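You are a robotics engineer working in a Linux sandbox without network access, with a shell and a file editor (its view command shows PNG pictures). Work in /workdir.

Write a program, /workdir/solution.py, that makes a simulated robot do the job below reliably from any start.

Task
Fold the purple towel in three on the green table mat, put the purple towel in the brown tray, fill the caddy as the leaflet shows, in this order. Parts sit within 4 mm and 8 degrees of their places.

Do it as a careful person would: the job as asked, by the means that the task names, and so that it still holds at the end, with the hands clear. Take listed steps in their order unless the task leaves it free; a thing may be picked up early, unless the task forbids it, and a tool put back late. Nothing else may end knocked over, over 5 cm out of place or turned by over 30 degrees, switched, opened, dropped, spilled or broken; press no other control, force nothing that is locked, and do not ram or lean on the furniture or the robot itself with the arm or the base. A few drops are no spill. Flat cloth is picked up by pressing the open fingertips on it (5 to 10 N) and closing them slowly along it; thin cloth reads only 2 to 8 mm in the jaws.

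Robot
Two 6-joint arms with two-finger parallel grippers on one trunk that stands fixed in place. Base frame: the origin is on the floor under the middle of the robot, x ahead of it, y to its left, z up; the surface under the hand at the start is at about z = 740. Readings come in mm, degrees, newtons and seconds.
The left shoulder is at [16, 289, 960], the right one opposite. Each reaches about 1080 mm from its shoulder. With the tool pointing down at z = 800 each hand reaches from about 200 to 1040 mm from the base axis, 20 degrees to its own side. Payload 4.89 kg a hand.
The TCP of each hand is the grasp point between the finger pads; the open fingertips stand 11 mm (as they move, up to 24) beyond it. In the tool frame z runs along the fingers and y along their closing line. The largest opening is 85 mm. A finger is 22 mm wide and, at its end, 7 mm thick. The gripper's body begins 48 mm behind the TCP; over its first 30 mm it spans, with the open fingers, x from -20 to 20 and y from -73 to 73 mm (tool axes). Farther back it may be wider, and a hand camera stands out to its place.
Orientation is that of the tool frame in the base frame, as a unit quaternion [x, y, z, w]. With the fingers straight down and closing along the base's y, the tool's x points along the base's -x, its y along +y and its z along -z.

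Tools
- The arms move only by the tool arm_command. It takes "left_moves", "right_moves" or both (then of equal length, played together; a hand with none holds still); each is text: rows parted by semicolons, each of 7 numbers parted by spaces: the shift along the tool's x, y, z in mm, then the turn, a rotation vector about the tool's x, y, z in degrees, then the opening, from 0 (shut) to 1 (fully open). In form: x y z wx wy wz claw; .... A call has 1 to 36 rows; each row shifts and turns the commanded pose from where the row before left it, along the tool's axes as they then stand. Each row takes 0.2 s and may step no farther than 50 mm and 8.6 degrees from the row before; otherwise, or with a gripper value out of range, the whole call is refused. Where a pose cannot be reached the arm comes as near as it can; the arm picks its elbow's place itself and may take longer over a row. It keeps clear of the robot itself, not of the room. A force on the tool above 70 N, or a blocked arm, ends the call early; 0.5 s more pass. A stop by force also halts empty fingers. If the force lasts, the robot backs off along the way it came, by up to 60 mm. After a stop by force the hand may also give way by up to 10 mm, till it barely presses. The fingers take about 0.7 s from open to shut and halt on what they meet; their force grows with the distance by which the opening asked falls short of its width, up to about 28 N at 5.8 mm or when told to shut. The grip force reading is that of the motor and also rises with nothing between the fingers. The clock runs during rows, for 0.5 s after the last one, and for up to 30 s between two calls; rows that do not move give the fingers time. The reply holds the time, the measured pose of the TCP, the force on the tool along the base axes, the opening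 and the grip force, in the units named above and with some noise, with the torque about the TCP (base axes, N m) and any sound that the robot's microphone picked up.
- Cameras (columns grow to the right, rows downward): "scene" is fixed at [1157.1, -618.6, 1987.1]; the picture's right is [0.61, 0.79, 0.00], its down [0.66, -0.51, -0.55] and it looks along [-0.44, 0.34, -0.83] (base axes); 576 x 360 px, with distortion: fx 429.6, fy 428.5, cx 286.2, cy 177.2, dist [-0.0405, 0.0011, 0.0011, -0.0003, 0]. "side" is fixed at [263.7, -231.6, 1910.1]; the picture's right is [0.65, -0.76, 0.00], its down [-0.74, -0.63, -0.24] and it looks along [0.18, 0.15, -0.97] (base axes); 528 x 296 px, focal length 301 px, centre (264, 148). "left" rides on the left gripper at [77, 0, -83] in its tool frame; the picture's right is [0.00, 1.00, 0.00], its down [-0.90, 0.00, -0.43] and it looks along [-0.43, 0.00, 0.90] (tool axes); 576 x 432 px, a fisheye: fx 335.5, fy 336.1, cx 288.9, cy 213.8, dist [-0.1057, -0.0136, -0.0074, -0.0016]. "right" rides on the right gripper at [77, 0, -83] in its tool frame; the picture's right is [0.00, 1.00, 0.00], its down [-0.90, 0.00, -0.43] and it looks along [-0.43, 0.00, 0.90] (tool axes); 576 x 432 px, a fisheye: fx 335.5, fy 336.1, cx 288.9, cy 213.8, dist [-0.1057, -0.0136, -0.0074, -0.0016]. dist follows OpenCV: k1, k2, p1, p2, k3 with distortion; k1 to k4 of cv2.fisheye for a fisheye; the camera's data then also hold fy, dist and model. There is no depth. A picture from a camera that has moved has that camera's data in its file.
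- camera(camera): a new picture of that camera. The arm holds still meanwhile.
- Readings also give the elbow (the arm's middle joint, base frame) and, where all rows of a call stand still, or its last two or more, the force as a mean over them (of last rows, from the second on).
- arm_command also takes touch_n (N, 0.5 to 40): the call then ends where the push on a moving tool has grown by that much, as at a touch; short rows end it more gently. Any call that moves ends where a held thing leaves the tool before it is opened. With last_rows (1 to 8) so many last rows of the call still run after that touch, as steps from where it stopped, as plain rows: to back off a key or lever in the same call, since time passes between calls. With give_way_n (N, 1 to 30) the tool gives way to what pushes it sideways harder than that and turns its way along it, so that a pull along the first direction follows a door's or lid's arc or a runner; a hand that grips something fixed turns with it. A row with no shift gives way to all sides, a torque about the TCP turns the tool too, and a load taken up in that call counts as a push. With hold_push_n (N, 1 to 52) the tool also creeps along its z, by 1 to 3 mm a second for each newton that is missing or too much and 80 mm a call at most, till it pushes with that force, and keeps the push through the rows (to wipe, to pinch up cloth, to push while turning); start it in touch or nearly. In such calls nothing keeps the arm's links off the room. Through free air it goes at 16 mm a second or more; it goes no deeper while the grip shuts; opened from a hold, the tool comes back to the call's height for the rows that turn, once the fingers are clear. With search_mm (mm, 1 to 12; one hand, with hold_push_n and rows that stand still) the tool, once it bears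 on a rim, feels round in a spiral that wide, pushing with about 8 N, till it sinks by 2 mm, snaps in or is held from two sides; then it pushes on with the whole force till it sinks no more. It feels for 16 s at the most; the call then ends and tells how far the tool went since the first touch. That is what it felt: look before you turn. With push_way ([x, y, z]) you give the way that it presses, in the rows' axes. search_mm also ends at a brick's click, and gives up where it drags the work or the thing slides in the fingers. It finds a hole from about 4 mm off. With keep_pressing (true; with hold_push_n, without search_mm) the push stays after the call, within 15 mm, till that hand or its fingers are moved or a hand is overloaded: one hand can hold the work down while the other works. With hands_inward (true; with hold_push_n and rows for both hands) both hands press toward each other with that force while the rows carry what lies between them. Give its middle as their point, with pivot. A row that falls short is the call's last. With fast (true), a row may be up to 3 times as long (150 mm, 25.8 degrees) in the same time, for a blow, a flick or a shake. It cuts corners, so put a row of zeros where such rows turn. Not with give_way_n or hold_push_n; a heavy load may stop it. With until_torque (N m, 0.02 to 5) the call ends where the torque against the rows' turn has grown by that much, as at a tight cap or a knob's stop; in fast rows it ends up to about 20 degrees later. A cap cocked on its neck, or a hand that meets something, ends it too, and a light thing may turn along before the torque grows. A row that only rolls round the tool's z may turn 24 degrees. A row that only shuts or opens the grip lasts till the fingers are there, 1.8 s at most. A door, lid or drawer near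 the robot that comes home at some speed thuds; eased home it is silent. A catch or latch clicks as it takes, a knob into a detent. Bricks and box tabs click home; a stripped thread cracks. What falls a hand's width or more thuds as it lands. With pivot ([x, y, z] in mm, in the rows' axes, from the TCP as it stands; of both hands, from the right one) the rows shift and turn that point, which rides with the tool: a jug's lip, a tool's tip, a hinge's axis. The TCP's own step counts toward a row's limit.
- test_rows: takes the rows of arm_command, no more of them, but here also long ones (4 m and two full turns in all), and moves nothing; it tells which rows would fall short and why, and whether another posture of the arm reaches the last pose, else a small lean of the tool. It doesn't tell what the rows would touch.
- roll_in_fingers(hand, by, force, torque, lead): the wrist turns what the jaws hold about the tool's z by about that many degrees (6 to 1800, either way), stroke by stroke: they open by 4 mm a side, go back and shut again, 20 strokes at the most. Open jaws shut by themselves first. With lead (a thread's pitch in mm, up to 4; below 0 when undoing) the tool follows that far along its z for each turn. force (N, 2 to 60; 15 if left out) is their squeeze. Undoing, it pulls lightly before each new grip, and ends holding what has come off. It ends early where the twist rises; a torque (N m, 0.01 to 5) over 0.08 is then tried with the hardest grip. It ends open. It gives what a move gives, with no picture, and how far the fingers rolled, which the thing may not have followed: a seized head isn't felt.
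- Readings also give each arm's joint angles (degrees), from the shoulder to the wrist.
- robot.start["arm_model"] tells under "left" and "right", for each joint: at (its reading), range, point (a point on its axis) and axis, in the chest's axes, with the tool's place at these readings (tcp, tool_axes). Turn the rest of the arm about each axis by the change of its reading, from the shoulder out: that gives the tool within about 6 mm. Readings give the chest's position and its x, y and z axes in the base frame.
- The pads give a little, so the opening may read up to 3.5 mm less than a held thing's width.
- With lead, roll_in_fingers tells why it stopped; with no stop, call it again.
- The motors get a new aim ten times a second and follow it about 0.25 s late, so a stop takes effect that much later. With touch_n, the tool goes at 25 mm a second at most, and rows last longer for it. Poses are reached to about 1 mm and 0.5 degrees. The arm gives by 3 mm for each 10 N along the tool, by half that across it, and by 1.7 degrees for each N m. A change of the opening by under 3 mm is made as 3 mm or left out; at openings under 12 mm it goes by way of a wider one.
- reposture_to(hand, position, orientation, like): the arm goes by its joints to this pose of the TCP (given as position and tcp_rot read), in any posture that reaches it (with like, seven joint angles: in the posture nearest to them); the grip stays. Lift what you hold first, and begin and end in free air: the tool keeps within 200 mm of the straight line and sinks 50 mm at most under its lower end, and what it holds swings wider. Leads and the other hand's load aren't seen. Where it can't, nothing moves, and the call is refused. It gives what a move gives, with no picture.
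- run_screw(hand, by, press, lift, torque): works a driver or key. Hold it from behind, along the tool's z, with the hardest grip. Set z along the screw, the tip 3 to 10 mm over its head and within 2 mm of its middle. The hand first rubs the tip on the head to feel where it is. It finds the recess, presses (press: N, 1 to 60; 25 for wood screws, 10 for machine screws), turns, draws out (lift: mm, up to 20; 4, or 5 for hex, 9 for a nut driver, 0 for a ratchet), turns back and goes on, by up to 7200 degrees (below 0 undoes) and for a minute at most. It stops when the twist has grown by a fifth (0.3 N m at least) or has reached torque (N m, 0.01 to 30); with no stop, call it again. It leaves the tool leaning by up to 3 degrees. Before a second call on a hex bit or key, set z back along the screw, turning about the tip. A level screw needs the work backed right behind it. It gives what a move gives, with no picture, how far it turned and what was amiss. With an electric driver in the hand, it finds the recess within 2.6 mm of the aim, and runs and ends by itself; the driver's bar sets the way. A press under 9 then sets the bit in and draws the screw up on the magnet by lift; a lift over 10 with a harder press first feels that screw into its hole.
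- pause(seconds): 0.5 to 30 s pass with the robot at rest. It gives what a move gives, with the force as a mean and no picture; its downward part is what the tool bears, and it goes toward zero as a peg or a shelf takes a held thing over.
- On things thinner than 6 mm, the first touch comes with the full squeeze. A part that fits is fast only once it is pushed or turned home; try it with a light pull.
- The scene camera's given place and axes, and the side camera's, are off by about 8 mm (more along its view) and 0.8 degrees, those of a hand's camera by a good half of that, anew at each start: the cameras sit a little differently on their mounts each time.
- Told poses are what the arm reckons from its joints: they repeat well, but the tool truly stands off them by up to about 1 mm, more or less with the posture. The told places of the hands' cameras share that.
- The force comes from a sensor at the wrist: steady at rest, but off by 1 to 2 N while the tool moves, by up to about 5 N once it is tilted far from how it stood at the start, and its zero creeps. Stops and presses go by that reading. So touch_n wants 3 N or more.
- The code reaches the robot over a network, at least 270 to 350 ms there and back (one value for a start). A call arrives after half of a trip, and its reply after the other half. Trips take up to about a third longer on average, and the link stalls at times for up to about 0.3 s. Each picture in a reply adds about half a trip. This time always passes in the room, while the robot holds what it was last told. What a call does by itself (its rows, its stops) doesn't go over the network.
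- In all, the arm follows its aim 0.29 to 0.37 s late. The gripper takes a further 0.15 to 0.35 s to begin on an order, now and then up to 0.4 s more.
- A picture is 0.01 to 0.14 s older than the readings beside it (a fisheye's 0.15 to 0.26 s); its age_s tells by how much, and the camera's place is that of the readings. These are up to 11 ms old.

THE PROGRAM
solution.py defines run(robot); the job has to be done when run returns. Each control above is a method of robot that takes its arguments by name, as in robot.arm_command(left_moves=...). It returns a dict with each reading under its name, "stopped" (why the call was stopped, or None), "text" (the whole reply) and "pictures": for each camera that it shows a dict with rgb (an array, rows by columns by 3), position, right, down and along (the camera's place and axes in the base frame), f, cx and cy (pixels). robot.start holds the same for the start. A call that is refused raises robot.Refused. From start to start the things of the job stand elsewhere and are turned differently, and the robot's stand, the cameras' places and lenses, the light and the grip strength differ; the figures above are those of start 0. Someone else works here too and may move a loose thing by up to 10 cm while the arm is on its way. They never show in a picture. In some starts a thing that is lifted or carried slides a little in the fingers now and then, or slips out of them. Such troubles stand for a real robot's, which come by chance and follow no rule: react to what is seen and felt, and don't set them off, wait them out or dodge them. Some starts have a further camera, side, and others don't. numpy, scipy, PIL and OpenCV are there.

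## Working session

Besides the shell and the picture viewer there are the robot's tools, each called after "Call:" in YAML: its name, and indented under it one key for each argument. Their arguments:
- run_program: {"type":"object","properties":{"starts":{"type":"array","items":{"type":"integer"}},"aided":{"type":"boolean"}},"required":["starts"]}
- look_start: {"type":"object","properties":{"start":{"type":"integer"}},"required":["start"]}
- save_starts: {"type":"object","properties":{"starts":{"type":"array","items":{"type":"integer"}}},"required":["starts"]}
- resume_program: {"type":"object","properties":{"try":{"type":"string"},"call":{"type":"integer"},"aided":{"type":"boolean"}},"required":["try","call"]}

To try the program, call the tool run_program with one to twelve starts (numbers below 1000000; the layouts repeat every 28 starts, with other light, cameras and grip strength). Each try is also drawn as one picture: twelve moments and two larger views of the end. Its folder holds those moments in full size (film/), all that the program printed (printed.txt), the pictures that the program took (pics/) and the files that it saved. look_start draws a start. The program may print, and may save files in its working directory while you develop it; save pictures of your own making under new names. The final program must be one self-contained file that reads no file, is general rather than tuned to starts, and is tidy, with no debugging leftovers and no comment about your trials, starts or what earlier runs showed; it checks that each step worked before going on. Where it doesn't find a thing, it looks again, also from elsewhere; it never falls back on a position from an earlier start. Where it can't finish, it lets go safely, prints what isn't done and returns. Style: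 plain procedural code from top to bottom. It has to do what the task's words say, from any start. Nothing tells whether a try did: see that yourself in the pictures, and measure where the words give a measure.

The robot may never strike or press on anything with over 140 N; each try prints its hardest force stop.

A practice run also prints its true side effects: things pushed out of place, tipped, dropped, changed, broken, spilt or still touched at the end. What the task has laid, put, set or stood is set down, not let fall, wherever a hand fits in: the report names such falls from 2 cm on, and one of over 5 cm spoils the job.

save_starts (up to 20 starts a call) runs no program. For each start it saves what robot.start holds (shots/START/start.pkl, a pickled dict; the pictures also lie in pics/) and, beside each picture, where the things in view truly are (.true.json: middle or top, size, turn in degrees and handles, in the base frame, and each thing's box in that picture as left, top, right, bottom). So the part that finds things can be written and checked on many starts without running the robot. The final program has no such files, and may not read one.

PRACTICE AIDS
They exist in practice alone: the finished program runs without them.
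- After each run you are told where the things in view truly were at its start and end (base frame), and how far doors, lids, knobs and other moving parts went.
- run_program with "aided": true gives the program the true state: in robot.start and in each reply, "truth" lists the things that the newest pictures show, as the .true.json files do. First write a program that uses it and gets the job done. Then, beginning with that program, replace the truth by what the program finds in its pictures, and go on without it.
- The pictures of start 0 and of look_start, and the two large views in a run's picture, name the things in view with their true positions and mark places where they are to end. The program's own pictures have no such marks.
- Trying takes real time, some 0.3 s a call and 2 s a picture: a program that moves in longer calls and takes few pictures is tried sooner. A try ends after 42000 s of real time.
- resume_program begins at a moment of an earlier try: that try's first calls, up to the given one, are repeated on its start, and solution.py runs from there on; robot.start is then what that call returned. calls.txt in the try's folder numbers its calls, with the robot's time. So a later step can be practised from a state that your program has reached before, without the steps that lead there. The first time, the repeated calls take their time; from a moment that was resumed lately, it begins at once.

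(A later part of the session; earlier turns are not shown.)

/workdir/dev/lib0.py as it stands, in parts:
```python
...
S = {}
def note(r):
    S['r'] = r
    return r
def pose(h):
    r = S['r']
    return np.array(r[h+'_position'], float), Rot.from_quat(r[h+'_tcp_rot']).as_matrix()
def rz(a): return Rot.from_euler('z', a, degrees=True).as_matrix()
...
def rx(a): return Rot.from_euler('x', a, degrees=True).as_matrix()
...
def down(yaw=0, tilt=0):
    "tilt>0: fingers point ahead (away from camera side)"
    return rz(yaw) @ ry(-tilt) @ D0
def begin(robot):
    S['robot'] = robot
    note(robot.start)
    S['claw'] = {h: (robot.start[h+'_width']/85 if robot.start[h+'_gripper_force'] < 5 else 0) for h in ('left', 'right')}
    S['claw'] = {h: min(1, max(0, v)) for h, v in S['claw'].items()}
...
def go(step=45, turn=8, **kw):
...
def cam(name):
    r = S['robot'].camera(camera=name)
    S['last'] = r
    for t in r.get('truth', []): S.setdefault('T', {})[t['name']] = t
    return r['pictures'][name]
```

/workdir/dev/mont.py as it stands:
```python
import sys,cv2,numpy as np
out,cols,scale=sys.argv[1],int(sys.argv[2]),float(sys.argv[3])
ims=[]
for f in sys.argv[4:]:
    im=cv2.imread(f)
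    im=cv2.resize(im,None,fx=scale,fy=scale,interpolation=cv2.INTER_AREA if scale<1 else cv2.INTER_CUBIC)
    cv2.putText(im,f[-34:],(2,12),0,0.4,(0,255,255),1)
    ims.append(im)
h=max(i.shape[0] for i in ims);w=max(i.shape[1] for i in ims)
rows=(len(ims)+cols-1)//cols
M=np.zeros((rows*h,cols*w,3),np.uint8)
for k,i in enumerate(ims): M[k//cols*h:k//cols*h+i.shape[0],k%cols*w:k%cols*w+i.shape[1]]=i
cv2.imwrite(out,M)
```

View /tmp/m.jpg

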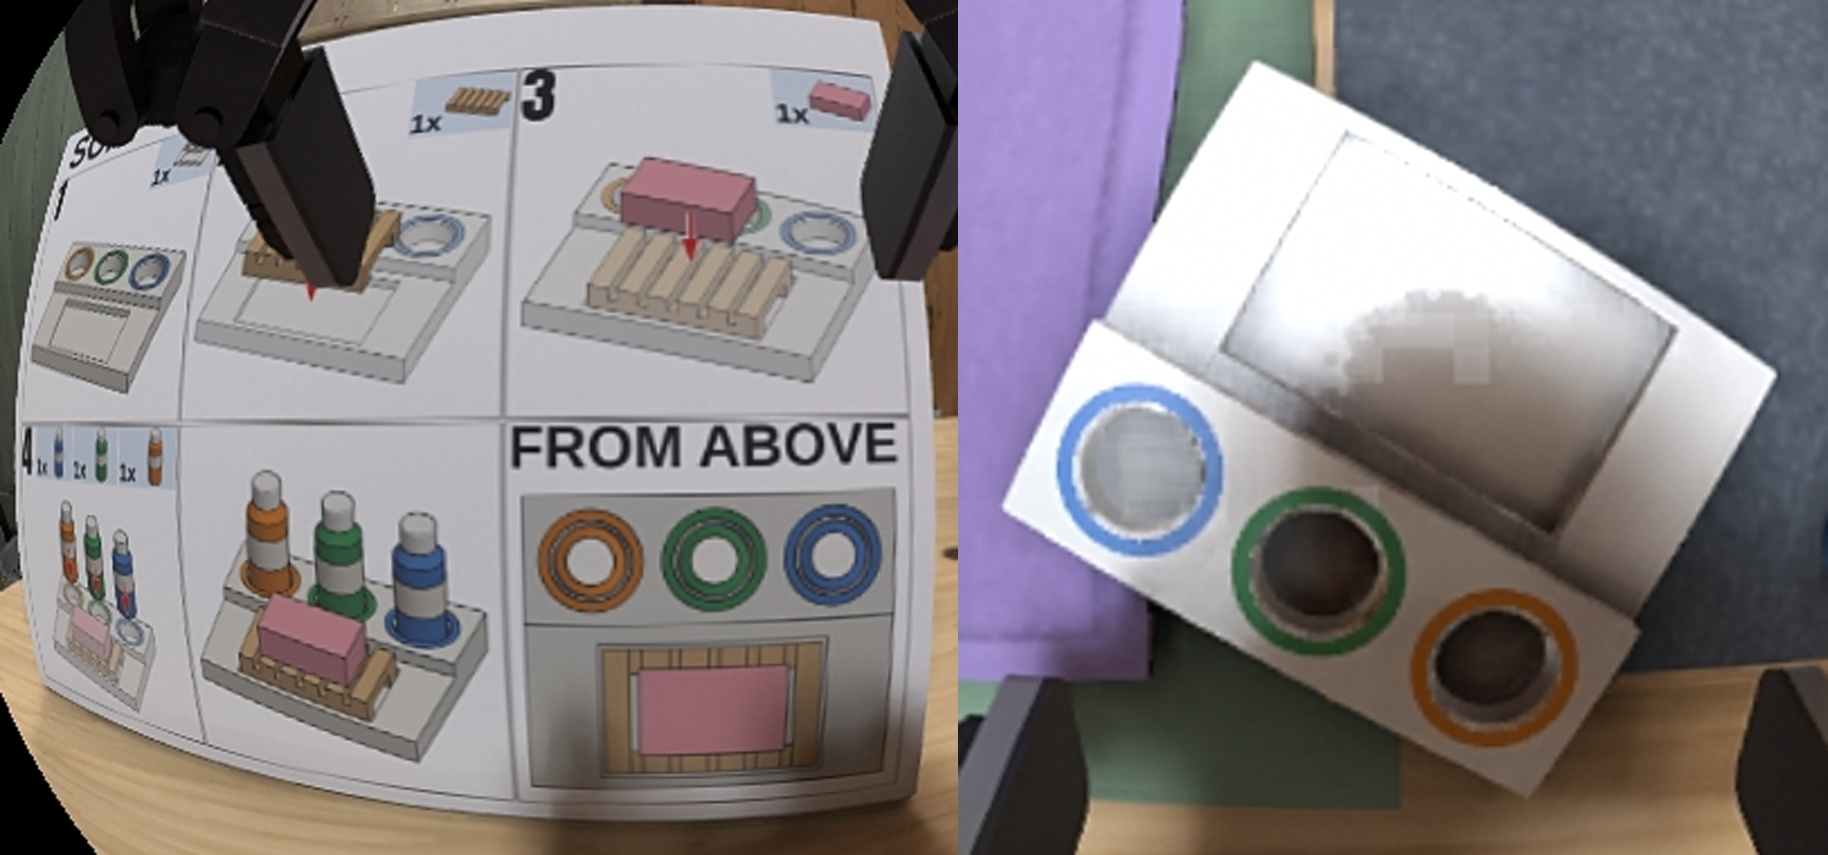

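```bash
cd /workdir; cat > dev/e2.py <<'E'
def tw():
    t=S['T']['purple towel']; print('TOWEL',{k:t[k] for k in('centre','own_corners','corners','top_z','lies_open')}); return t
def pinch(h,x,y,yaw,op=0.47,push=7):
    go(**{h:[((x,y,850),down(yaw),op),((x,y,775),)]})
    go(**{h:[((x,y,745),)]},step=3,touch_n=4)
    go(**{h:[(None,None,op,4),(None,None,0,10),(None,None,0,3)]},hold_push_n=push)
def run(robot):
    begin(robot)
    S['T']={t['name']:t for t in robot.start['truth']}
    t=tw(); c=np.array(t['centre'])
    go(left=[((c[0]+30,c[1]+300,1000),down(-90,25),1)])
    yR=c[1]-222
    pinch('right',c[0],yR+26,0)
    cam('left')
    z0=pose('right')[0][2]
    yf=c[1]-74; L=yf-(yR+26)
    A=np.radians(np.arange(10,181,10))
    P=[((c[0],yf-L*np.cos(a),z0+8*a/np.pi+0.85*L*np.sin(a)),) for a in A]
    go(right=P[:5],step=12); cam('left')
    go(right=P[5:9],step=12); cam('left')
    go(right=P[9:13],step=12); cam('left')
    go(right=P[13:],step=12); cam('left')
    go(right=[(None,None,0.5,4),(None,None,0.5,2),((c[0],yf+L,900),),((c[0]+30,c[1],1050),down(0,-20),1)],step=25)
    cam('left');cam('right');tw()
E
cat dev/lib0.py dev/e2.py > solution.py
cat > dev/last.sh <<'E'
#!/bin/bash
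# montage of the pictures of the newest run: cols scale
d=$(ls -d /workdir/runs/* | tail -1); echo $d; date
python3 /workdir/dev/mont.py /tmp/m.jpg $1 $2 $(ls $d/pics/*.png | grep -v /000_)
E
chmod +x dev/last.sh
```

```text
(no output)
```

Call:
run_program:
  starts: [5]
  aided: true

```text
start 5: the program ran to its end; ended at 34 s after 16 calls; force stops 0; side effects: none; picture: runs/004_start5/film.png
truly, at the start (base frame, mm): purple towel middle [405.0, -209.0, 743.0], its own corners [[249.0, -433.0, 744.0], [547.0, -436.0, 743.0], [555.0, 6.0, 745.0], [257.0, 9.0, 743.0]], 100% lying open; green table mat top [405.0, -210.0, 740.0], turned -90.0 degrees; tray top [396.0, -591.0, 745.0], turned -82.0 degrees; white soap caddy middle [511.0, 142.0, 759.0], turned -90.0 degrees; slatted drainer middle [268.0, 227.0, 753.0], turned 175.0 degrees; pink soap middle [316.0, 119.0, 757.0], turned -14.0 degrees; small orange bottle middle [419.0, 33.0, 776.0], turned 157.0 degrees; small green bottle middle [338.0, 40.0, 776.0], turned 112.0 degrees; small blue bottle middle [342.0, 222.0, 784.0], turned 63.0 degrees; caddy board middle [419.0, 143.0, 744.0], turned -90.0 degrees; green linen box middle [560.0, 320.0, 775.0], turned -90.0 degrees; leaflet middle [745.0, -185.0, 873.0], turned -105.0 degrees; teal t-shirt middle [740.0, -713.0, 770.0], its own corners (two of the hem, then the upper outer ends) [[686.0, -729.0, 741.0], [699.0, -666.0, 741.0], [722.0, -617.0, 741.0], [785.0, -730.0, 741.0]], the middle of its top edge [728.0, -662.0, 773.0], 21% lying open; brown tray middle [396.0, -591.0, 754.0], turned -82.0 degrees
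truly, at the end (base frame, mm): purple towel middle [404.0, -172.0, 748.0], its own corners [[379.0, -285.0, 762.0], [408.0, -277.0, 762.0], [551.0, -7.0, 744.0], [260.0, -8.0, 743.0]], 63% lying open; green table mat top [405.0, -210.0, 740.0], turned -90.0 degrees; tray top [396.0, -591.0, 745.0], turned -82.0 degrees; white soap caddy middle [511.0, 142.0, 759.0], turned -90.0 degrees; slatted drainer middle [268.0, 227.0, 753.0], turned 175.0 degrees; pink soap middle [316.0, 119.0, 757.0], turned -14.0 degrees; small orange bottle middle [419.0, 33.0, 776.0], turned 157.0 degrees; small green bottle middle [338.0, 40.0, 776.0], turned 112.0 degrees; small blue bottle middle [342.0, 222.0, 784.0], turned 63.0 degrees; caddy board middle [419.0, 143.0, 744.0], turned -90.0 degrees; green linen box middle [560.0, 320.0, 775.0], turned -90.0 degrees; leaflet middle [745.0, -185.0, 873.0], turned -105.0 degrees
TOWEL {'centre': [405.0, -209.0, 743.0], 'own_corners': [[249.0, -433.0, 744.0], [547.0, -436.0, 743.0], [555.0, 6.0, 745.0], [257.0, 9.0, 743.0]], 'corners': [[257.0, 9.0, 743.0], [249.0, -433.0, 744.0], [547.0, -436.0, 743.0], [555.0, 6.0, 745.0]], 'top_z': 745.0, 'lies_open': 1.0}
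t=3.2 [('left', [434.6, 91.0, 1000.0], [-0.5, -0.5, -0.2], 85.1)] None []
t=6.1 [('right', [404.8, -405.1, 774.4], [-0.2, -0.3, 0.4], 40.3)] None []
t=7.9 [('right', [404.6, -404.9, 766.5], [0.1, -0.5, 2.4], 40.3)] stopped in row 5 (right hand): the force on the tool changed by as much as was asked; the commanded pose now lies on the row's line, as far along as the tool got []
t=13.0 [('right', [405.7, -405.6, 767.5], [0.5, -0.2, 8.5], 4.0)] None []
t=16.3 [('right', [403.9, -360.8, 846.9], [-0.5, -0.3, -0.5], 4.0)] None []
t=19.2 [('right', [405.5, -282.8, 874.6], [0.1, -0.7, 0.1], 4.0)] None []
t=22.1 [('right', [405.3, -204.0, 853.0], [0.6, -0.7, 0.1], 4.0)] None []
t=25.5 [('right', [405.4, -161.1, 777.2], [-0.6, 1.4, 5.6], 4.3)] None []
t=32.7 [('right', [434.7, -207.8, 1048.6], [-0.7, 1.7, 0.5], 85.1)] None []
TOWEL {'centre': [404.0, -172.0, 748.0], 'own_corners': [[379.0, -285.0, 762.0], [408.0, -277.0, 762.0], [551.0, -7.0, 744.0], [260.0, -8.0, 743.0]], 'corners': [[260.0, -8.0, 743.0], [258.0, -274.0, 749.0], [553.0, -276.0, 745.0], [551.0, -7.0, 744.0]], 'top_z': 783.0, 'lies_open': 0.63}
```

```bash
cd /workdir; dev/last.sh 3 0.9
```

```text
/workdir/runs/004_start5
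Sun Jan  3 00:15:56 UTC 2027
```

View /tmp/m.jpg

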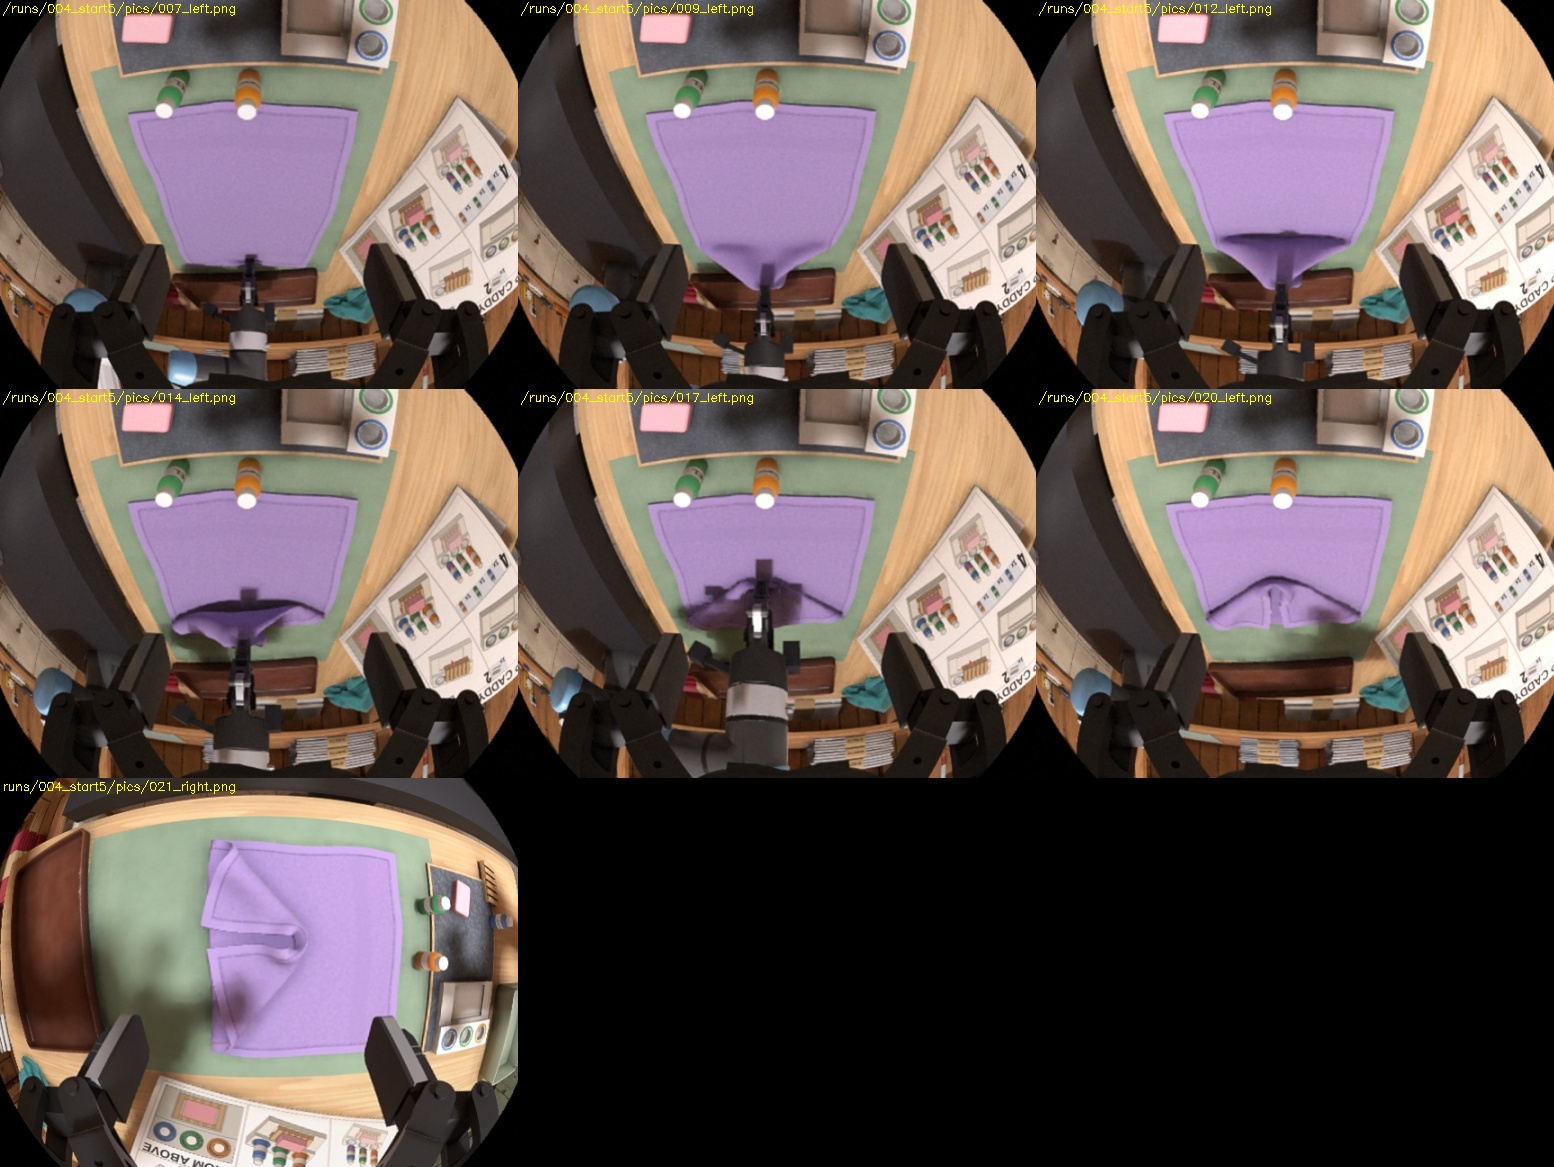

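```bash
cd /workdir; sed -i "s/print('t=%.1f' % r\['time_s'\], \(.*\), r\['stopped'\], list(r.get('pictures', {})))/log('t=%.1f' % r['time_s'], \1, r['stopped'], [l for l in r['text'].split('\\\\n') if not l.startswith(('left_','right_','chest','time','left joints','right joints'))])/" dev/lib0.py
cat >> dev/lib0.py <<'E'
def log(*a):
    with open('log.txt','a') as f: print(*a,file=f)
def tw():
    t=S['T']['purple towel']; print('TOWEL',str({k:t[k] for k in('own_corners','corners','top_z','lies_open')}).replace('.0,',',').replace('.0]',']')); return t
E
cat > dev/e3.py <<'E'
def fold(a,b,sg,ytarget,op=30,inset=17,tilt=0):
    "a near corner, b far corner; sg direction of travel in y"
    P={'left':np.array([a[0]+22,a[1]+sg*inset,0]),'right':np.array([b[0]-22,b[1]+sg*inset,0])}
    Z=np.array([0,0,1.])
    go(**{h:[(P[h]+900*Z,down(0),op/85),(P[h]+790*Z,),(P[h]+770*Z,None,None,2)] for h in P})
    go(**{h:[(None,None,op/85,5),(None,None,0,7),(None,None,0,2)] for h in P},hold_push_n=7)
    print(S['r']['left_width'],S['r']['right_width'])
    z0=768
    A=np.radians(np.arange(12,181,12))
    W={}
    for h in P:
        ye=ytarget-sg*inset; L=(ye-P[h][1])/2
        W[h]=[((P[h][0],P[h][1]+L*(1-np.cos(t)),z0+12*t/np.pi+0.8*abs(L)*np.sin(t)),rx(-sg*tilt*t/np.pi)@down(0)) for t in A]
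    go(**W,step=30)
    cam('scene');tw()
    go(**{h:[(None,None,0.3,3),(None,None,0.3,2),(np.array(W[h][-1][0])+(0,sg*20,8),None,None,2),(np.array(W[h][-1][0])+(0,sg*20,130),down(0))] for h in P},step=30)
def look(c):
    go(left=[((c[0]-50,c[1]+300,1000),down(0),1)],right=[((c[0]+30,c[1],1020),down(0,-20),1)])
    cam('right'); return tw()
def run(robot):
    begin(robot)
    S['T']={t['name']:t for t in robot.start['truth']}
    t=tw(); c=np.array(t['centre']); C=t['own_corners']
    fold(C[0],C[1],1,c[1]+65)
    t=look(c); C=t['own_corners']
    if c[1]>-200: fold(C[3],C[2],-1,c[1]-74,tilt=30)
    else: fold(C[3],C[2],-1,c[1]-74,op=24,inset=10)
    look(c)
E
cat dev/lib0.py dev/e3.py > solution.py; grep -n "log(" solution.py
```

```text
37:        log('t=%.1f' % r['time_s'], [(h, r[h+'_position'], r[h+'_wrist_force'], r[h+'_width']) for h in paths], r['stopped'], [l for l in r['text'].split('\n') if not l.startswith(('left_','right_','chest','time','left joints','right joints'))])
62:def log(*a):
```

Call:
run_program:
  starts: [5,15]
  aided: true

```text
start 5: the program ran to its end; ended at 39 s after 14 calls; force stops 0; side effects: none; picture: runs/005_start5/film.png
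truly, at the start (base frame, mm): purple towel middle [405.0, -209.0, 743.0], its own corners [[249.0, -433.0, 744.0], [547.0, -436.0, 743.0], [555.0, 6.0, 745.0], [257.0, 9.0, 743.0]], 100% lying open; green table mat top [405.0, -210.0, 740.0], turned -90.0 degrees; tray top [396.0, -591.0, 745.0], turned -82.0 degrees; white soap caddy middle [511.0, 142.0, 759.0], turned -90.0 degrees; slatted drainer middle [268.0, 227.0, 753.0], turned 175.0 degrees; pink soap middle [316.0, 119.0, 757.0], turned -14.0 degrees; small orange bottle middle [419.0, 33.0, 776.0], turned 157.0 degrees; small green bottle middle [338.0, 40.0, 776.0], turned 112.0 degrees; small blue bottle middle [342.0, 222.0, 784.0], turned 63.0 degrees; caddy board middle [419.0, 143.0, 744.0], turned -90.0 degrees; green linen box middle [560.0, 320.0, 775.0], turned -90.0 degrees; leaflet middle [745.0, -185.0, 873.0], turned -105.0 degrees; teal t-shirt middle [740.0, -713.0, 770.0], its own corners (two of the hem, then the upper outer ends) [[686.0, -729.0, 741.0], [699.0, -666.0, 741.0], [722.0, -617.0, 741.0], [785.0, -730.0, 741.0]], the middle of its top edge [728.0, -662.0, 773.0], 21% lying open; brown tray middle [396.0, -591.0, 754.0], turned -82.0 degrees
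truly, at the end (base frame, mm): purple towel middle [405.0, -205.0, 743.0], its own corners [[248.0, -428.0, 744.0], [547.0, -430.0, 743.0], [553.0, 10.0, 745.0], [258.0, 10.0, 743.0]], 100% lying open; green table mat top [405.0, -210.0, 740.0], turned -90.0 degrees; tray top [396.0, -591.0, 745.0], turned -82.0 degrees; white soap caddy middle [511.0, 142.0, 759.0], turned -90.0 degrees; slatted drainer middle [268.0, 227.0, 753.0], turned 175.0 degrees; pink soap middle [316.0, 119.0, 757.0], turned -14.0 degrees; small orange bottle middle [419.0, 33.0, 776.0], turned 157.0 degrees; small green bottle middle [338.0, 40.0, 776.0], turned 112.0 degrees; small blue bottle middle [342.0, 222.0, 784.0], turned 63.0 degrees; caddy board middle [419.0, 143.0, 744.0], turned -90.0 degrees; leaflet middle [745.0, -185.0, 873.0], turned -105.0 degrees; green linen box middle [560.0, 320.0, 775.0], turned -90.0 degrees
TOWEL {'own_corners': [[249, -433, 744], [547, -436, 743], [555, 6, 745], [257, 9, 743]], 'corners': [[257, 9, 743], [249, -433, 744], [547, -436, 743], [555, 6, 745]], 'top_z': 745, 'lies_open': 1.0}
9.2 11.9
TOWEL {'own_corners': [[249, -433, 744], [547, -436, 743], [555, 6, 745], [257, 9, 743]], 'corners': [[257, 9, 743], [249, -433, 744], [547, -436, 743], [555, 6, 745]], 'top_z': 745, 'lies_open': 1.0}
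TOWEL {'own_corners': [[249, -433, 744], [547, -436, 743], [555, 6, 745], [257, 9, 743]], 'corners': [[257, 9, 743], [249, -433, 744], [547, -436, 743], [555, 6, 745]], 'top_z': 745, 'lies_open': 1.0}
0.0 0.0
TOWEL {'own_corners': [[248, -428, 744], [547, -430, 743], [553, 10, 745], [258, 10, 743]], 'corners': [[258, 10, 743], [248, -428, 744], [547, -430, 743], [553, 10, 745]], 'top_z': 745, 'lies_open': 1.0}
TOWEL {'own_corners': [[248, -428, 744], [547, -430, 743], [553, 10, 745], [258, 10, 743]], 'corners': [[258, 10, 743], [248, -428, 744], [547, -430, 743], [553, 10, 745]], 'top_z': 745, 'lies_open': 1.0}

start 15: the program ran to its end; ended at 43 s after 14 calls; force stops 0; side effects: none; picture: runs/005_start15/film.png
truly, at the start (base frame, mm): purple towel middle [405.0, -160.0, 743.0], its own corners [[249.0, -383.0, 744.0], [547.0, -386.0, 743.0], [552.0, 56.0, 744.0], [258.0, 59.0, 743.0]], 100% lying open; green table mat top [405.0, -160.0, 740.0], turned -90.0 degrees; tray top [404.0, -529.0, 745.0], turned -82.0 degrees; white soap caddy middle [482.0, 185.0, 759.0], turned -90.0 degrees; slatted drainer middle [249.0, 244.0, 756.0], turned -72.0 degrees; pink soap middle [318.0, 133.0, 757.0], turned 83.0 degrees; small orange bottle middle [462.0, 83.0, 762.0], turned -78.0 degrees; small green bottle middle [358.0, 195.0, 784.0], turned 97.0 degrees; small blue bottle middle [350.0, 247.0, 784.0], turned -90.0 degrees; caddy board middle [390.0, 185.0, 744.0], turned -90.0 degrees; green linen box middle [559.0, 371.0, 775.0], turned -92.0 degrees; leaflet middle [752.0, -45.0, 873.0], turned -76.0 degrees; brown tray middle [404.0, -529.0, 754.0], turned -82.0 degrees; teal t-shirt middle [740.0, -663.0, 770.0], its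 own corners (two of the hem, then the upper outer ends) [[686.0, -679.0, 741.0], [698.0, -617.0, 741.0], [722.0, -567.0, 741.0], [785.0, -681.0, 741.0]], the middle of its top edge [728.0, -612.0, 773.0], 21% lying open
truly, at the end (base frame, mm): purple towel middle [395.0, -176.0, 751.0], its own corners [[252.0, -139.0, 763.0], [412.0, -319.0, 743.0], [541.0, -246.0, 761.0], [254.0, -232.0, 768.0]], 39% lying open; green table mat top [405.0, -160.0, 740.0], turned -90.0 degrees; tray top [404.0, -529.0, 745.0], turned -82.0 degrees; white soap caddy middle [482.0, 185.0, 759.0], turned -90.0 degrees; slatted drainer middle [249.0, 244.0, 756.0], turned -72.0 degrees; pink soap middle [318.0, 133.0, 757.0], turned 83.0 degrees; small orange bottle middle [463.0, 83.0, 762.0], turned -66.0 degrees; small green bottle middle [358.0, 195.0, 784.0], turned 97.0 degrees; small blue bottle middle [350.0, 247.0, 784.0], turned -90.0 degrees; caddy board middle [390.0, 185.0, 744.0], turned -90.0 degrees; leaflet middle [752.0, -45.0, 873.0], turned -76.0 degrees; green linen box middle [559.0, 371.0, 775.0], turned -92.0 degrees
TOWEL {'own_corners': [[249, -383, 744], [547, -386, 743], [552, 56, 744], [258, 59, 743]], 'corners': [[258, 59, 743], [249, -383, 744], [547, -386, 743], [552, 56, 744]], 'top_z': 745, 'lies_open': 1.0}
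6.1 4.0
TOWEL {'own_corners': [[250, -114, 755], [416, -323, 743], [549, 49, 744], [251, 41, 743]], 'corners': [[251, 41, 743], [258, -226, 746], [534, -246, 751], [549, 49, 744]], 'top_z': 768, 'lies_open': 0.73}
TOWEL {'own_corners': [[250, -85, 769], [416, -322, 743], [549, 49, 744], [251, 41, 743]], 'corners': [[251, 41, 743], [258, -226, 746], [534, -246, 751], [549, 49, 744]], 'top_z': 772, 'lies_open': 0.73}
4.0 3.5
TOWEL {'own_corners': [[252, -141, 759], [417, -316, 743], [548, -205, 759], [253, -197, 758]], 'corners': [[254, -107, 755], [251, -209, 766], [532, -233, 744], [554, -98, 746]], 'top_z': 774, 'lies_open': 0.37}
TOWEL {'own_corners': [[252, -139, 763], [412, -319, 743], [541, -246, 761], [254, -232, 768]], 'corners': [[254, -106, 754], [254, -232, 768], [541, -246, 761], [557, -105, 746]], 'top_z': 776, 'lies_open': 0.39}
```

```bash
cd /workdir; ls -l --time-style=full-iso runs/00[56]*/; python3 dev/mont.py /tmp/m.jpg 4 0.9 $(ls runs/00[56]*/pics/*.png | grep -v /000_); cat runs/005*/log.txt | cut -c1-330
```

```text
runs/005_start15/:
total 1508
-rw-r--r-- 1 agent agent     277 1970-01-01 00:00:00.000000000 +0000 calls.txt
drwxr-xr-x 2 agent agent    4096 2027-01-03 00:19:56.115023135 +0000 film
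-rw-r--r-- 1 agent agent 1512850 1970-01-01 00:00:00.000000000 +0000 film.png
-rw-r--r-- 1 agent agent    1528 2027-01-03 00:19:38.699023917 +0000 log.txt
drwxr-xr-x 2 agent agent    4096 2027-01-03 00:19:39.648818952 +0000 pics
-rw-r--r-- 1 agent agent    1059 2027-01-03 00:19:39.671023874 +0000 printed.txt
-rw-r--r-- 1 agent agent    4439 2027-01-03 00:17:10.529888776 +0000 solution.py

runs/005_start5/:
total 1500
-rw-r--r-- 1 agent agent     275 1970-01-01 00:00:00.000000000 +0000 calls.txt
drwxr-xr-x 2 agent agent    4096 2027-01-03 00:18:28.355027076 +0000 film
-rw-r--r-- 1 agent agent 1505389 1970-01-01 00:00:00.000000000 +0000 film.png
-rw-r--r-- 1 agent agent    2976 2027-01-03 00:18:20.884013379 +0000 log.txt
drwxr-xr-x 2 agent agent    4096 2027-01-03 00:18:21.750625707 +0000 pics
-rw-r--r-- 1 agent agent    1030 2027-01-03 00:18:21.779027372 +0000 printed.txt
-rw-r--r-- 1 agent agent    4439 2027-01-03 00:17:10.318715441 +0000 solution.py
t=4.8 [('left', [271.3, -365.9, 769.8], [-0.2, -0.8, 0.3], 30.1), ('right', [525.5, -370.3, 784.7], [-8.9, -2.2, 40.2], 32.0)] None []
t=9.4 [('left', [272.2, -367.1, 767.4], [0.4, 1.0, 1.8], 6.1), ('right', [525.6, -368.7, 768.3], [-0.4, -0.5, 1.9], 4.0)] stopped in row 11 (left hand): the held thing left the tool; the commanded pose is now the measured one ['stopped in row 11 (left hand): the held thing left the tool; the commanded pose is now the measured on
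t=13.5 [('left', [271.1, -111.6, 778.9], [-0.6, 0.0, 1.2], 4.5), ('right', [524.8, -111.9, 779.2], [0.0, -0.2, 0.2], 0.0)] None []
t=18.2 [('left', [270.2, -91.8, 909.2], [0.1, -0.2, -0.4], 25.6), ('right', [525.2, -93.0, 910.7], [-0.2, -0.3, -0.2], 25.9)] None []
t=20.5 [('left', [355.5, 139.2, 1000.9], [-0.1, -0.4, -0.1], 84.8), ('right', [434.8, -160.1, 1019.8], [-1.1, 0.1, -0.4], 85.1)] None []
t=24.2 [('left', [271.7, 26.1, 769.1], [0.3, -0.3, 0.4], 29.6), ('right', [527.4, 30.8, 769.2], [0.3, -0.2, 0.7], 30.4)] None []
t=29.9 [('left', [272.8, 25.3, 767.6], [1.3, 0.0, 7.1], 4.0), ('right', [526.9, 31.5, 768.0], [-2.0, -0.7, 7.3], 3.5)] None []
t=33.9 [('left', [271.9, -216.3, 778.5], [1.3, -1.7, 5.7], 4.0), ('right', [525.9, -217.6, 780.0], [-0.8, -0.2, 0.4], 3.5)] None []
t=39.6 [('left', [273.1, -236.6, 908.1], [0.0, 0.0, -0.3], 25.6), ('right', [527.2, -237.2, 909.4], [-0.3, 0.2, 0.3], 25.3)] None []
t=42.4 [('left', [354.2, 140.0, 1000.3], [-0.2, -0.3, 0.1], 85.1), ('right', [435.0, -160.5, 1019.9], [-1.2, 0.5, -0.4], 84.8)] None []
t=4.2 [('left', [270.6, -416.2, 818.9], [0.1, -0.6, 0.2], 30.0), ('right', [524.8, -418.8, 809.8], [-0.2, -0.6, 0.0], 30.4)] None ['left hand out of reach, approached as far as the arm can: row 17 (row 17: the arm would meet the other arm; short by 29.0 mm and 0.0 degrees)', 'right hand out of reach, approached as far as the arm
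t=7.9 [('left', [280.4, -415.6, 796.1], [-0.6, 0.5, 0.6], 9.2), ('right', [524.5, -417.3, 783.7], [0.0, -0.1, 0.1], 11.9)] stopped in row 11 (right hand): the arm was blocked (upper arm on the other arm); the commanded pose is now the measured one ['the right upper arm leant on something, up to 73 N', 'hardest press of base, tru
t=9.6 [('left', [278.7, -416.2, 795.6], [-0.2, 0.0, 0.2], 0.0), ('right', [524.9, -416.2, 790.6], [0.2, -0.7, 0.3], 0.0)] None ['left hand out of reach, approached as far as the arm can: row 1 (row 1: the arm would meet the other arm; short by 10.0 mm and 1.0 degrees)', 'the right upper arm leant on something, up to 10 N', 'hard
t=15.7 [('left', [272.6, -140.6, 909.9], [0.2, 0.1, -0.1], 26.1), ('right', [523.4, -141.2, 909.5], [0.0, -0.5, -0.1], 26.1)] None ['the left forearm leant on something, up to 6 N', 'hardest press of base, trunk or arm so far: 72 N', 'stops so far: 1']
t=17.8 [('left', [354.2, 91.1, 999.2], [-0.5, -0.1, 0.0], 85.1), ('right', [435.0, -208.5, 1020.1], [-0.5, 1.4, 0.6], 84.8)] None ['hardest press of base, trunk or arm so far: 72 N', 'stops so far: 1']
t=21.3 [('left', [280.1, 0.6, 769.6], [-0.2, 0.0, 0.1], 23.8), ('right', [533.3, -4.2, 769.6], [0.1, -0.2, 0.3], 23.8)] None ['hardest press of base, trunk or arm so far: 72 N', 'stops so far: 1']
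t=28.2 [('left', [280.0, 0.2, 766.9], [-0.7, 1.1, 7.4], 0.0), ('right', [533.7, -4.7, 767.1], [1.3, -1.3, 6.6], 0.0)] None ['hardest press of base, trunk or arm so far: 72 N', 'stops so far: 1']
t=29.6 [('left', [278.5, -19.4, 822.2], [0.2, 0.1, -0.2], 0.0), ('right', [533.0, -23.1, 820.8], [0.2, -0.1, -0.1], 0.0)] stopped in row 3 (left hand): the held thing left the tool; the commanded pose is now the measured one ['hardest press of base, trunk or arm so far: 72 N', 'stops so far: 1', 'stopped in row 3 (left hand): th
t=35.9 [('left', [278.7, -293.4, 909.4], [-0.1, 0.0, -0.2], 26.1), ('right', [532.0, -293.2, 909.8], [-0.3, -0.4, 0.0], 25.1)] None ['hardest press of base, trunk or arm so far: 72 N', 'stops so far: 1']
t=38.8 [('left', [356.4, 90.7, 999.8], [-0.2, -0.4, 0.2], 85.1), ('right', [435.4, -207.6, 1020.1], [-0.2, 1.3, 1.0], 85.1)] None ['hardest press of base, trunk or arm so far: 72 N', 'stops so far: 1']
```

View /tmp/m.jpg

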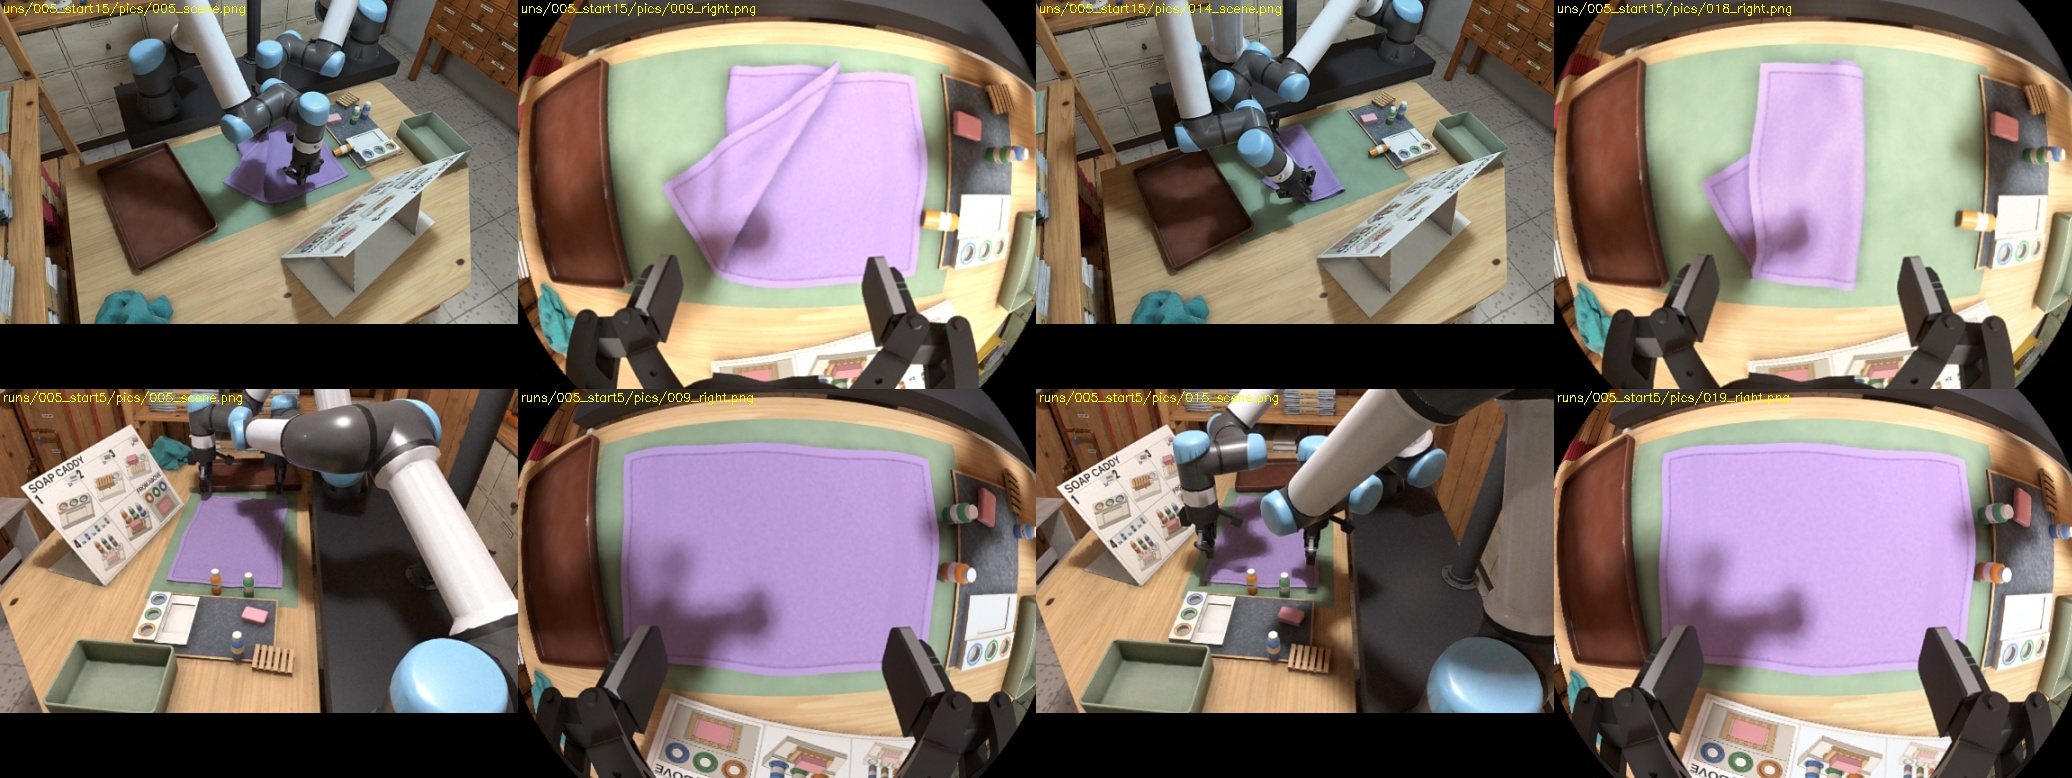

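```bash
cd /workdir; cat > dev/e4.py <<'E'
Z=np.array([0,0,1.])
def pinch2(P,op):
    go(**{h:[(P[h]+900*Z,down(0),op/85),(P[h]+790*Z,),(P[h]+770*Z,None,None,2)] for h in P})
    go(**{h:[(None,None,op/85,5),(None,None,0,8),(None,None,0,2)] for h in P},hold_push_n=7)
    print(S['r']['left_width'],S['r']['right_width'])
def release(W,sg):
    go(**{h:[(None,None,0.3,3),(None,None,0.3,2),(np.array(W[h][-1][0])+(0,sg*20,8),None,None,2),(np.array(W[h][-1][0])+(0,sg*20,130),down(0))] for h in W},step=30)
def fold(a,b,sg,ytarget,op=34,inset=20,tilt=30):
    P={'left':np.array([a[0]+22,a[1]+sg*inset,0]),'right':np.array([b[0]-22,b[1]+sg*inset,0])}
    pinch2(P,op)
    A=np.radians(np.arange(12,181,12))
    W={}
    for h in P:
        ye=ytarget-sg*inset; L=(ye-P[h][1])/2
        W[h]=[((P[h][0],P[h][1]+L*(1-np.cos(t)),768+14*t/np.pi+0.8*abs(L)*np.sin(t)),rx(-sg*tilt*t/np.pi)@down(0)) for t in A]
    go(**W,step=30)
    release(W,sg)
def look(c):
    go(left=[((c[0]-50,c[1]+400,1000),down(0),1)],right=[((c[0]+30,c[1]+50,1020),down(0,-20),1)])
    cam('right'); return tw()
def run(robot):
    begin(robot)
    S['T']={t['name']:t for t in robot.start['truth']}
    t=tw(); c=np.array(t['centre']); C=t['own_corners']
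    a,b=C[3],C[2]
    P={'left':np.array([a[0]+22,a[1]-20,0]),'right':np.array([b[0]-22,b[1]-20,0])}
    pinch2(P,34)
    go(**{h:[(P[h]+(0,-25,830),),(P[h]+(0,-15,968),),(P[h]+(0,-115,950),)] for h in P},step=20)
    cam('left');cam('right');C=tw()['own_corners']
    yr=(C[0][1]+C[1][1])/2
    ye=yr+162+20
    W={h:[((P[h][0],yr+302,885),rx(12)@down()),((P[h][0],ye+50,845),rx(22)@down()),((P[h][0],ye+12,805),rx(30)@down()),((P[h][0],ye,775),rx(30)@down())] for h in P}
    go(**W,step=20); release(W,-1)
    t=look(c); C=t['own_corners']
    fold(C[0],C[1],1,max(k[1] for k in t['corners'])-5)
    look(c)
E
cat dev/lib0.py dev/e4.py > solution.py
```

```text
(no output)
```

Call:
run_program:
  starts: [15]
  aided: true

```text
start 15: the program ran to its end; ended at 48 s after 15 calls; force stops 0; side effects: none; picture: runs/006_start15/film.png
truly, at the start (base frame, mm): purple towel middle [405.0, -160.0, 743.0], its own corners [[249.0, -383.0, 744.0], [547.0, -386.0, 743.0], [552.0, 56.0, 744.0], [258.0, 59.0, 743.0]], 100% lying open; green table mat top [405.0, -160.0, 740.0], turned -90.0 degrees; tray top [404.0, -529.0, 745.0], turned -82.0 degrees; white soap caddy middle [482.0, 185.0, 759.0], turned -90.0 degrees; slatted drainer middle [249.0, 244.0, 756.0], turned -72.0 degrees; pink soap middle [318.0, 133.0, 757.0], turned 83.0 degrees; small orange bottle middle [462.0, 83.0, 762.0], turned -78.0 degrees; small green bottle middle [358.0, 195.0, 784.0], turned 97.0 degrees; small blue bottle middle [350.0, 247.0, 784.0], turned -90.0 degrees; caddy board middle [390.0, 185.0, 744.0], turned -90.0 degrees; green linen box middle [559.0, 371.0, 775.0], turned -92.0 degrees; leaflet middle [752.0, -45.0, 873.0], turned -76.0 degrees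; brown tray middle [404.0, -529.0, 754.0], turned -82.0 degrees; teal t-shirt middle [740.0, -663.0, 770.0], its own corners (two of the hem, then the upper outer ends) [[686.0, -679.0, 741.0], [698.0, -617.0, 741.0], [722.0, -567.0, 741.0], [785.0, -681.0, 741.0]], the middle of its top edge [728.0, -612.0, 773.0], 21% lying open
truly, at the end (base frame, mm): purple towel middle [405.0, -67.0, 752.0], its own corners [[254.0, 10.0, 743.0], [545.0, 25.0, 760.0], [553.0, -110.0, 767.0], [261.0, -105.0, 763.0]], 34% lying open; green table mat top [405.0, -160.0, 740.0], turned -90.0 degrees; tray top [404.0, -529.0, 745.0], turned -82.0 degrees; white soap caddy middle [482.0, 185.0, 759.0], turned -90.0 degrees; slatted drainer middle [249.0, 244.0, 756.0], turned -72.0 degrees; pink soap middle [318.0, 133.0, 757.0], turned 83.0 degrees; small orange bottle middle [464.0, 87.0, 762.0], turned -66.0 degrees; small green bottle middle [358.0, 195.0, 784.0], turned 97.0 degrees; small blue bottle middle [350.0, 247.0, 784.0], turned -90.0 degrees; caddy board middle [390.0, 185.0, 744.0], turned -90.0 degrees; green linen box middle [559.0, 371.0, 775.0], turned -92.0 degrees; leaflet middle [752.0, -45.0, 873.0], turned -76.0 degrees
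TOWEL {'own_corners': [[249, -383, 744], [547, -386, 743], [552, 56, 744], [258, 59, 743]], 'corners': [[258, 59, 743], [249, -383, 744], [547, -386, 743], [552, 56, 744]], 'top_z': 745, 'lies_open': 1.0}
4.5 4.5
TOWEL {'own_corners': [[250, -287, 744], [549, -285, 743], [551, -78, 923], [267, -69, 912]], 'corners': [[256, -64, 761], [250, -287, 744], [549, -285, 743], [558, -53, 756]], 'top_z': 937, 'lies_open': 0.54}
TOWEL {'own_corners': [[252, -288, 744], [550, -276, 743], [551, -127, 751], [262, -154, 752]], 'corners': [[254, -13, 743], [252, -288, 744], [550, -276, 743], [548, 12, 759]], 'top_z': 759, 'lies_open': 0.67}
4.0 4.5
TOWEL {'own_corners': [[254, 10, 743], [545, 25, 760], [553, -110, 767], [261, -105, 763]], 'corners': [[254, 10, 743], [258, -133, 762], [552, -123, 761], [545, 25, 760]], 'top_z': 775, 'lies_open': 0.34}
```

```bash
cd /workdir; dev/last.sh 4 0.8; d=$(ls -d runs/* | tail -1); cut -c1-260 $d/log.txt; tail -2 $d/calls.txt
```

```text
/workdir/runs/006_start15
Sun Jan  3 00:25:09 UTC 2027
t=4.1 [('left', [279.9, 39.3, 769.3], [0.0, -0.2, 0.7], 34.4), ('right', [529.5, 36.6, 770.0], [0.1, 0.1, 0.2], 34.4)] None []
t=8.5 [('left', [280.1, 38.9, 767.2], [1.4, 0.2, 7.3], 4.5), ('right', [529.9, 36.5, 767.5], [-1.1, -0.5, 7.3], 4.5)] None []
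t=13.0 [('left', [280.3, -76.2, 946.5], [1.9, 0.1, 0.1], 4.5), ('right', [530.8, -79.1, 946.7], [-1.2, 0.2, 0.1], 4.5)] None []
t=18.3 [('left', [279.8, -103.9, 775.7], [1.3, -1.1, 1.5], 4.0), ('right', [529.8, -104.4, 775.3], [-0.5, 0.1, 0.9], 4.0)] None []
t=22.5 [('left', [279.4, -123.9, 904.5], [0.4, 0.0, -0.2], 25.3), ('right', [529.8, -123.3, 905.0], [-0.2, -0.3, -0.3], 25.3)] None []
t=25.3 [('left', [354.2, 240.0, 999.5], [0.4, 0.3, -0.2], 85.1), ('right', [434.8, -109.6, 1020.2], [-1.2, 0.2, -0.2], 85.1)] None []
t=30.3 [('left', [273.5, -266.7, 766.6], [-0.4, 0.8, 3.6], 33.6), ('right', [529.9, -254.9, 769.2], [-0.2, 0.1, 0.5], 34.4)] None []
t=35.7 [('left', [274.5, -267.1, 768.1], [1.2, 0.3, 6.3], 4.0), ('right', [529.8, -254.3, 768.1], [-1.1, -0.1, 6.3], 4.5)] None []
t=39.8 [('left', [274.3, -11.4, 780.5], [0.4, 1.8, 1.2], 4.0), ('right', [527.5, -13.4, 781.5], [-1.2, -1.7, 4.5], 4.0)] None []
t=44.9 [('left', [274.1, 7.2, 910.6], [0.0, -0.3, -0.4], 25.3), ('right', [528.5, 6.7, 910.3], [-0.5, -0.5, 0.0], 25.6)] None []
t=47.1 [('left', [354.7, 239.2, 1000.7], [0.1, 0.0, -0.1], 85.1), ('right', [434.1, -109.3, 1020.9], [-1.5, 0.1, 0.0], 85.1)] None []
14 47.1 s arm_command
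15 47.5 s camera
```

View /tmp/m.jpg

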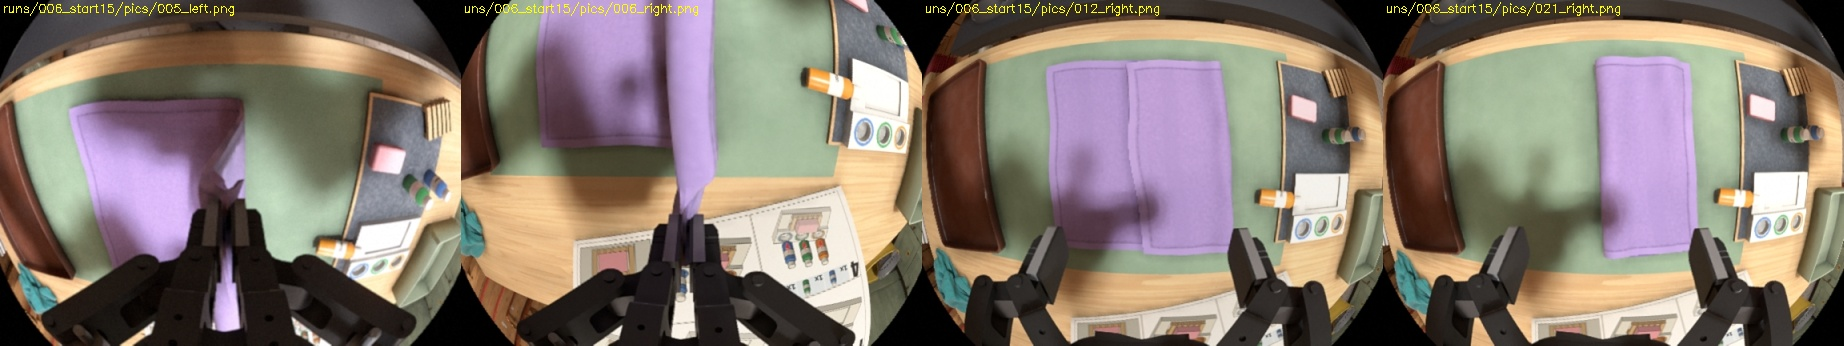

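```bash
cd /workdir; cat > dev/e5.py <<'E'
Z=np.array([0,0,1.])
def run(robot):
    begin2(robot)
    go(left=[((450,200,1000),down(-90,40),1)],right=[(None,)])
    p=np.array([282,-57,0.]); op=1
    go(right=[(p+900*Z,down(0),op),(p+800*Z,),(p+768*Z,None,None,4)])
    go(right=[(None,None,op,7),(None,None,0,16),(None,None,0,2)],hold_push_n=8)
    cam('left')
    go(right=[((300,-57,850),),((380,-57,980),),((500,-57,1100),)],step=25)
    cam('left');tw()
    c=np.array([404,-529,0.]); u=rz(8)[:,0]
    go(right=[(c+u*140+1100*Z,down(8))],left=[((450,-180,1000),)],step=25)
    go(right=[(c+u*140+1040*Z,),(c+u*90+990*Z,),(c-u*90+815*Z,),(c-u*122+785*Z,)],step=15)
    cam('left');tw()
    go(right=[(None,None,0,5),(None,None,1,14),(None,None,1,2)],hold_push_n=4)
    go(right=[(c-u*122+900*Z,),(c+u*30+1000*Z,down(0,-20))])
    cam('right');tw()
E
cat >> dev/lib0.py <<'E'
def begin2(robot):
    S['robot']=robot; r=note(robot.pause(seconds=0.5))
    S['claw']={h:(0 if r[h+'_width']<15 else min(1,r[h+'_width']/85)) for h in('left','right')}
E
cat dev/lib0.py dev/e5.py > solution.py
```

```text
(no output)
```

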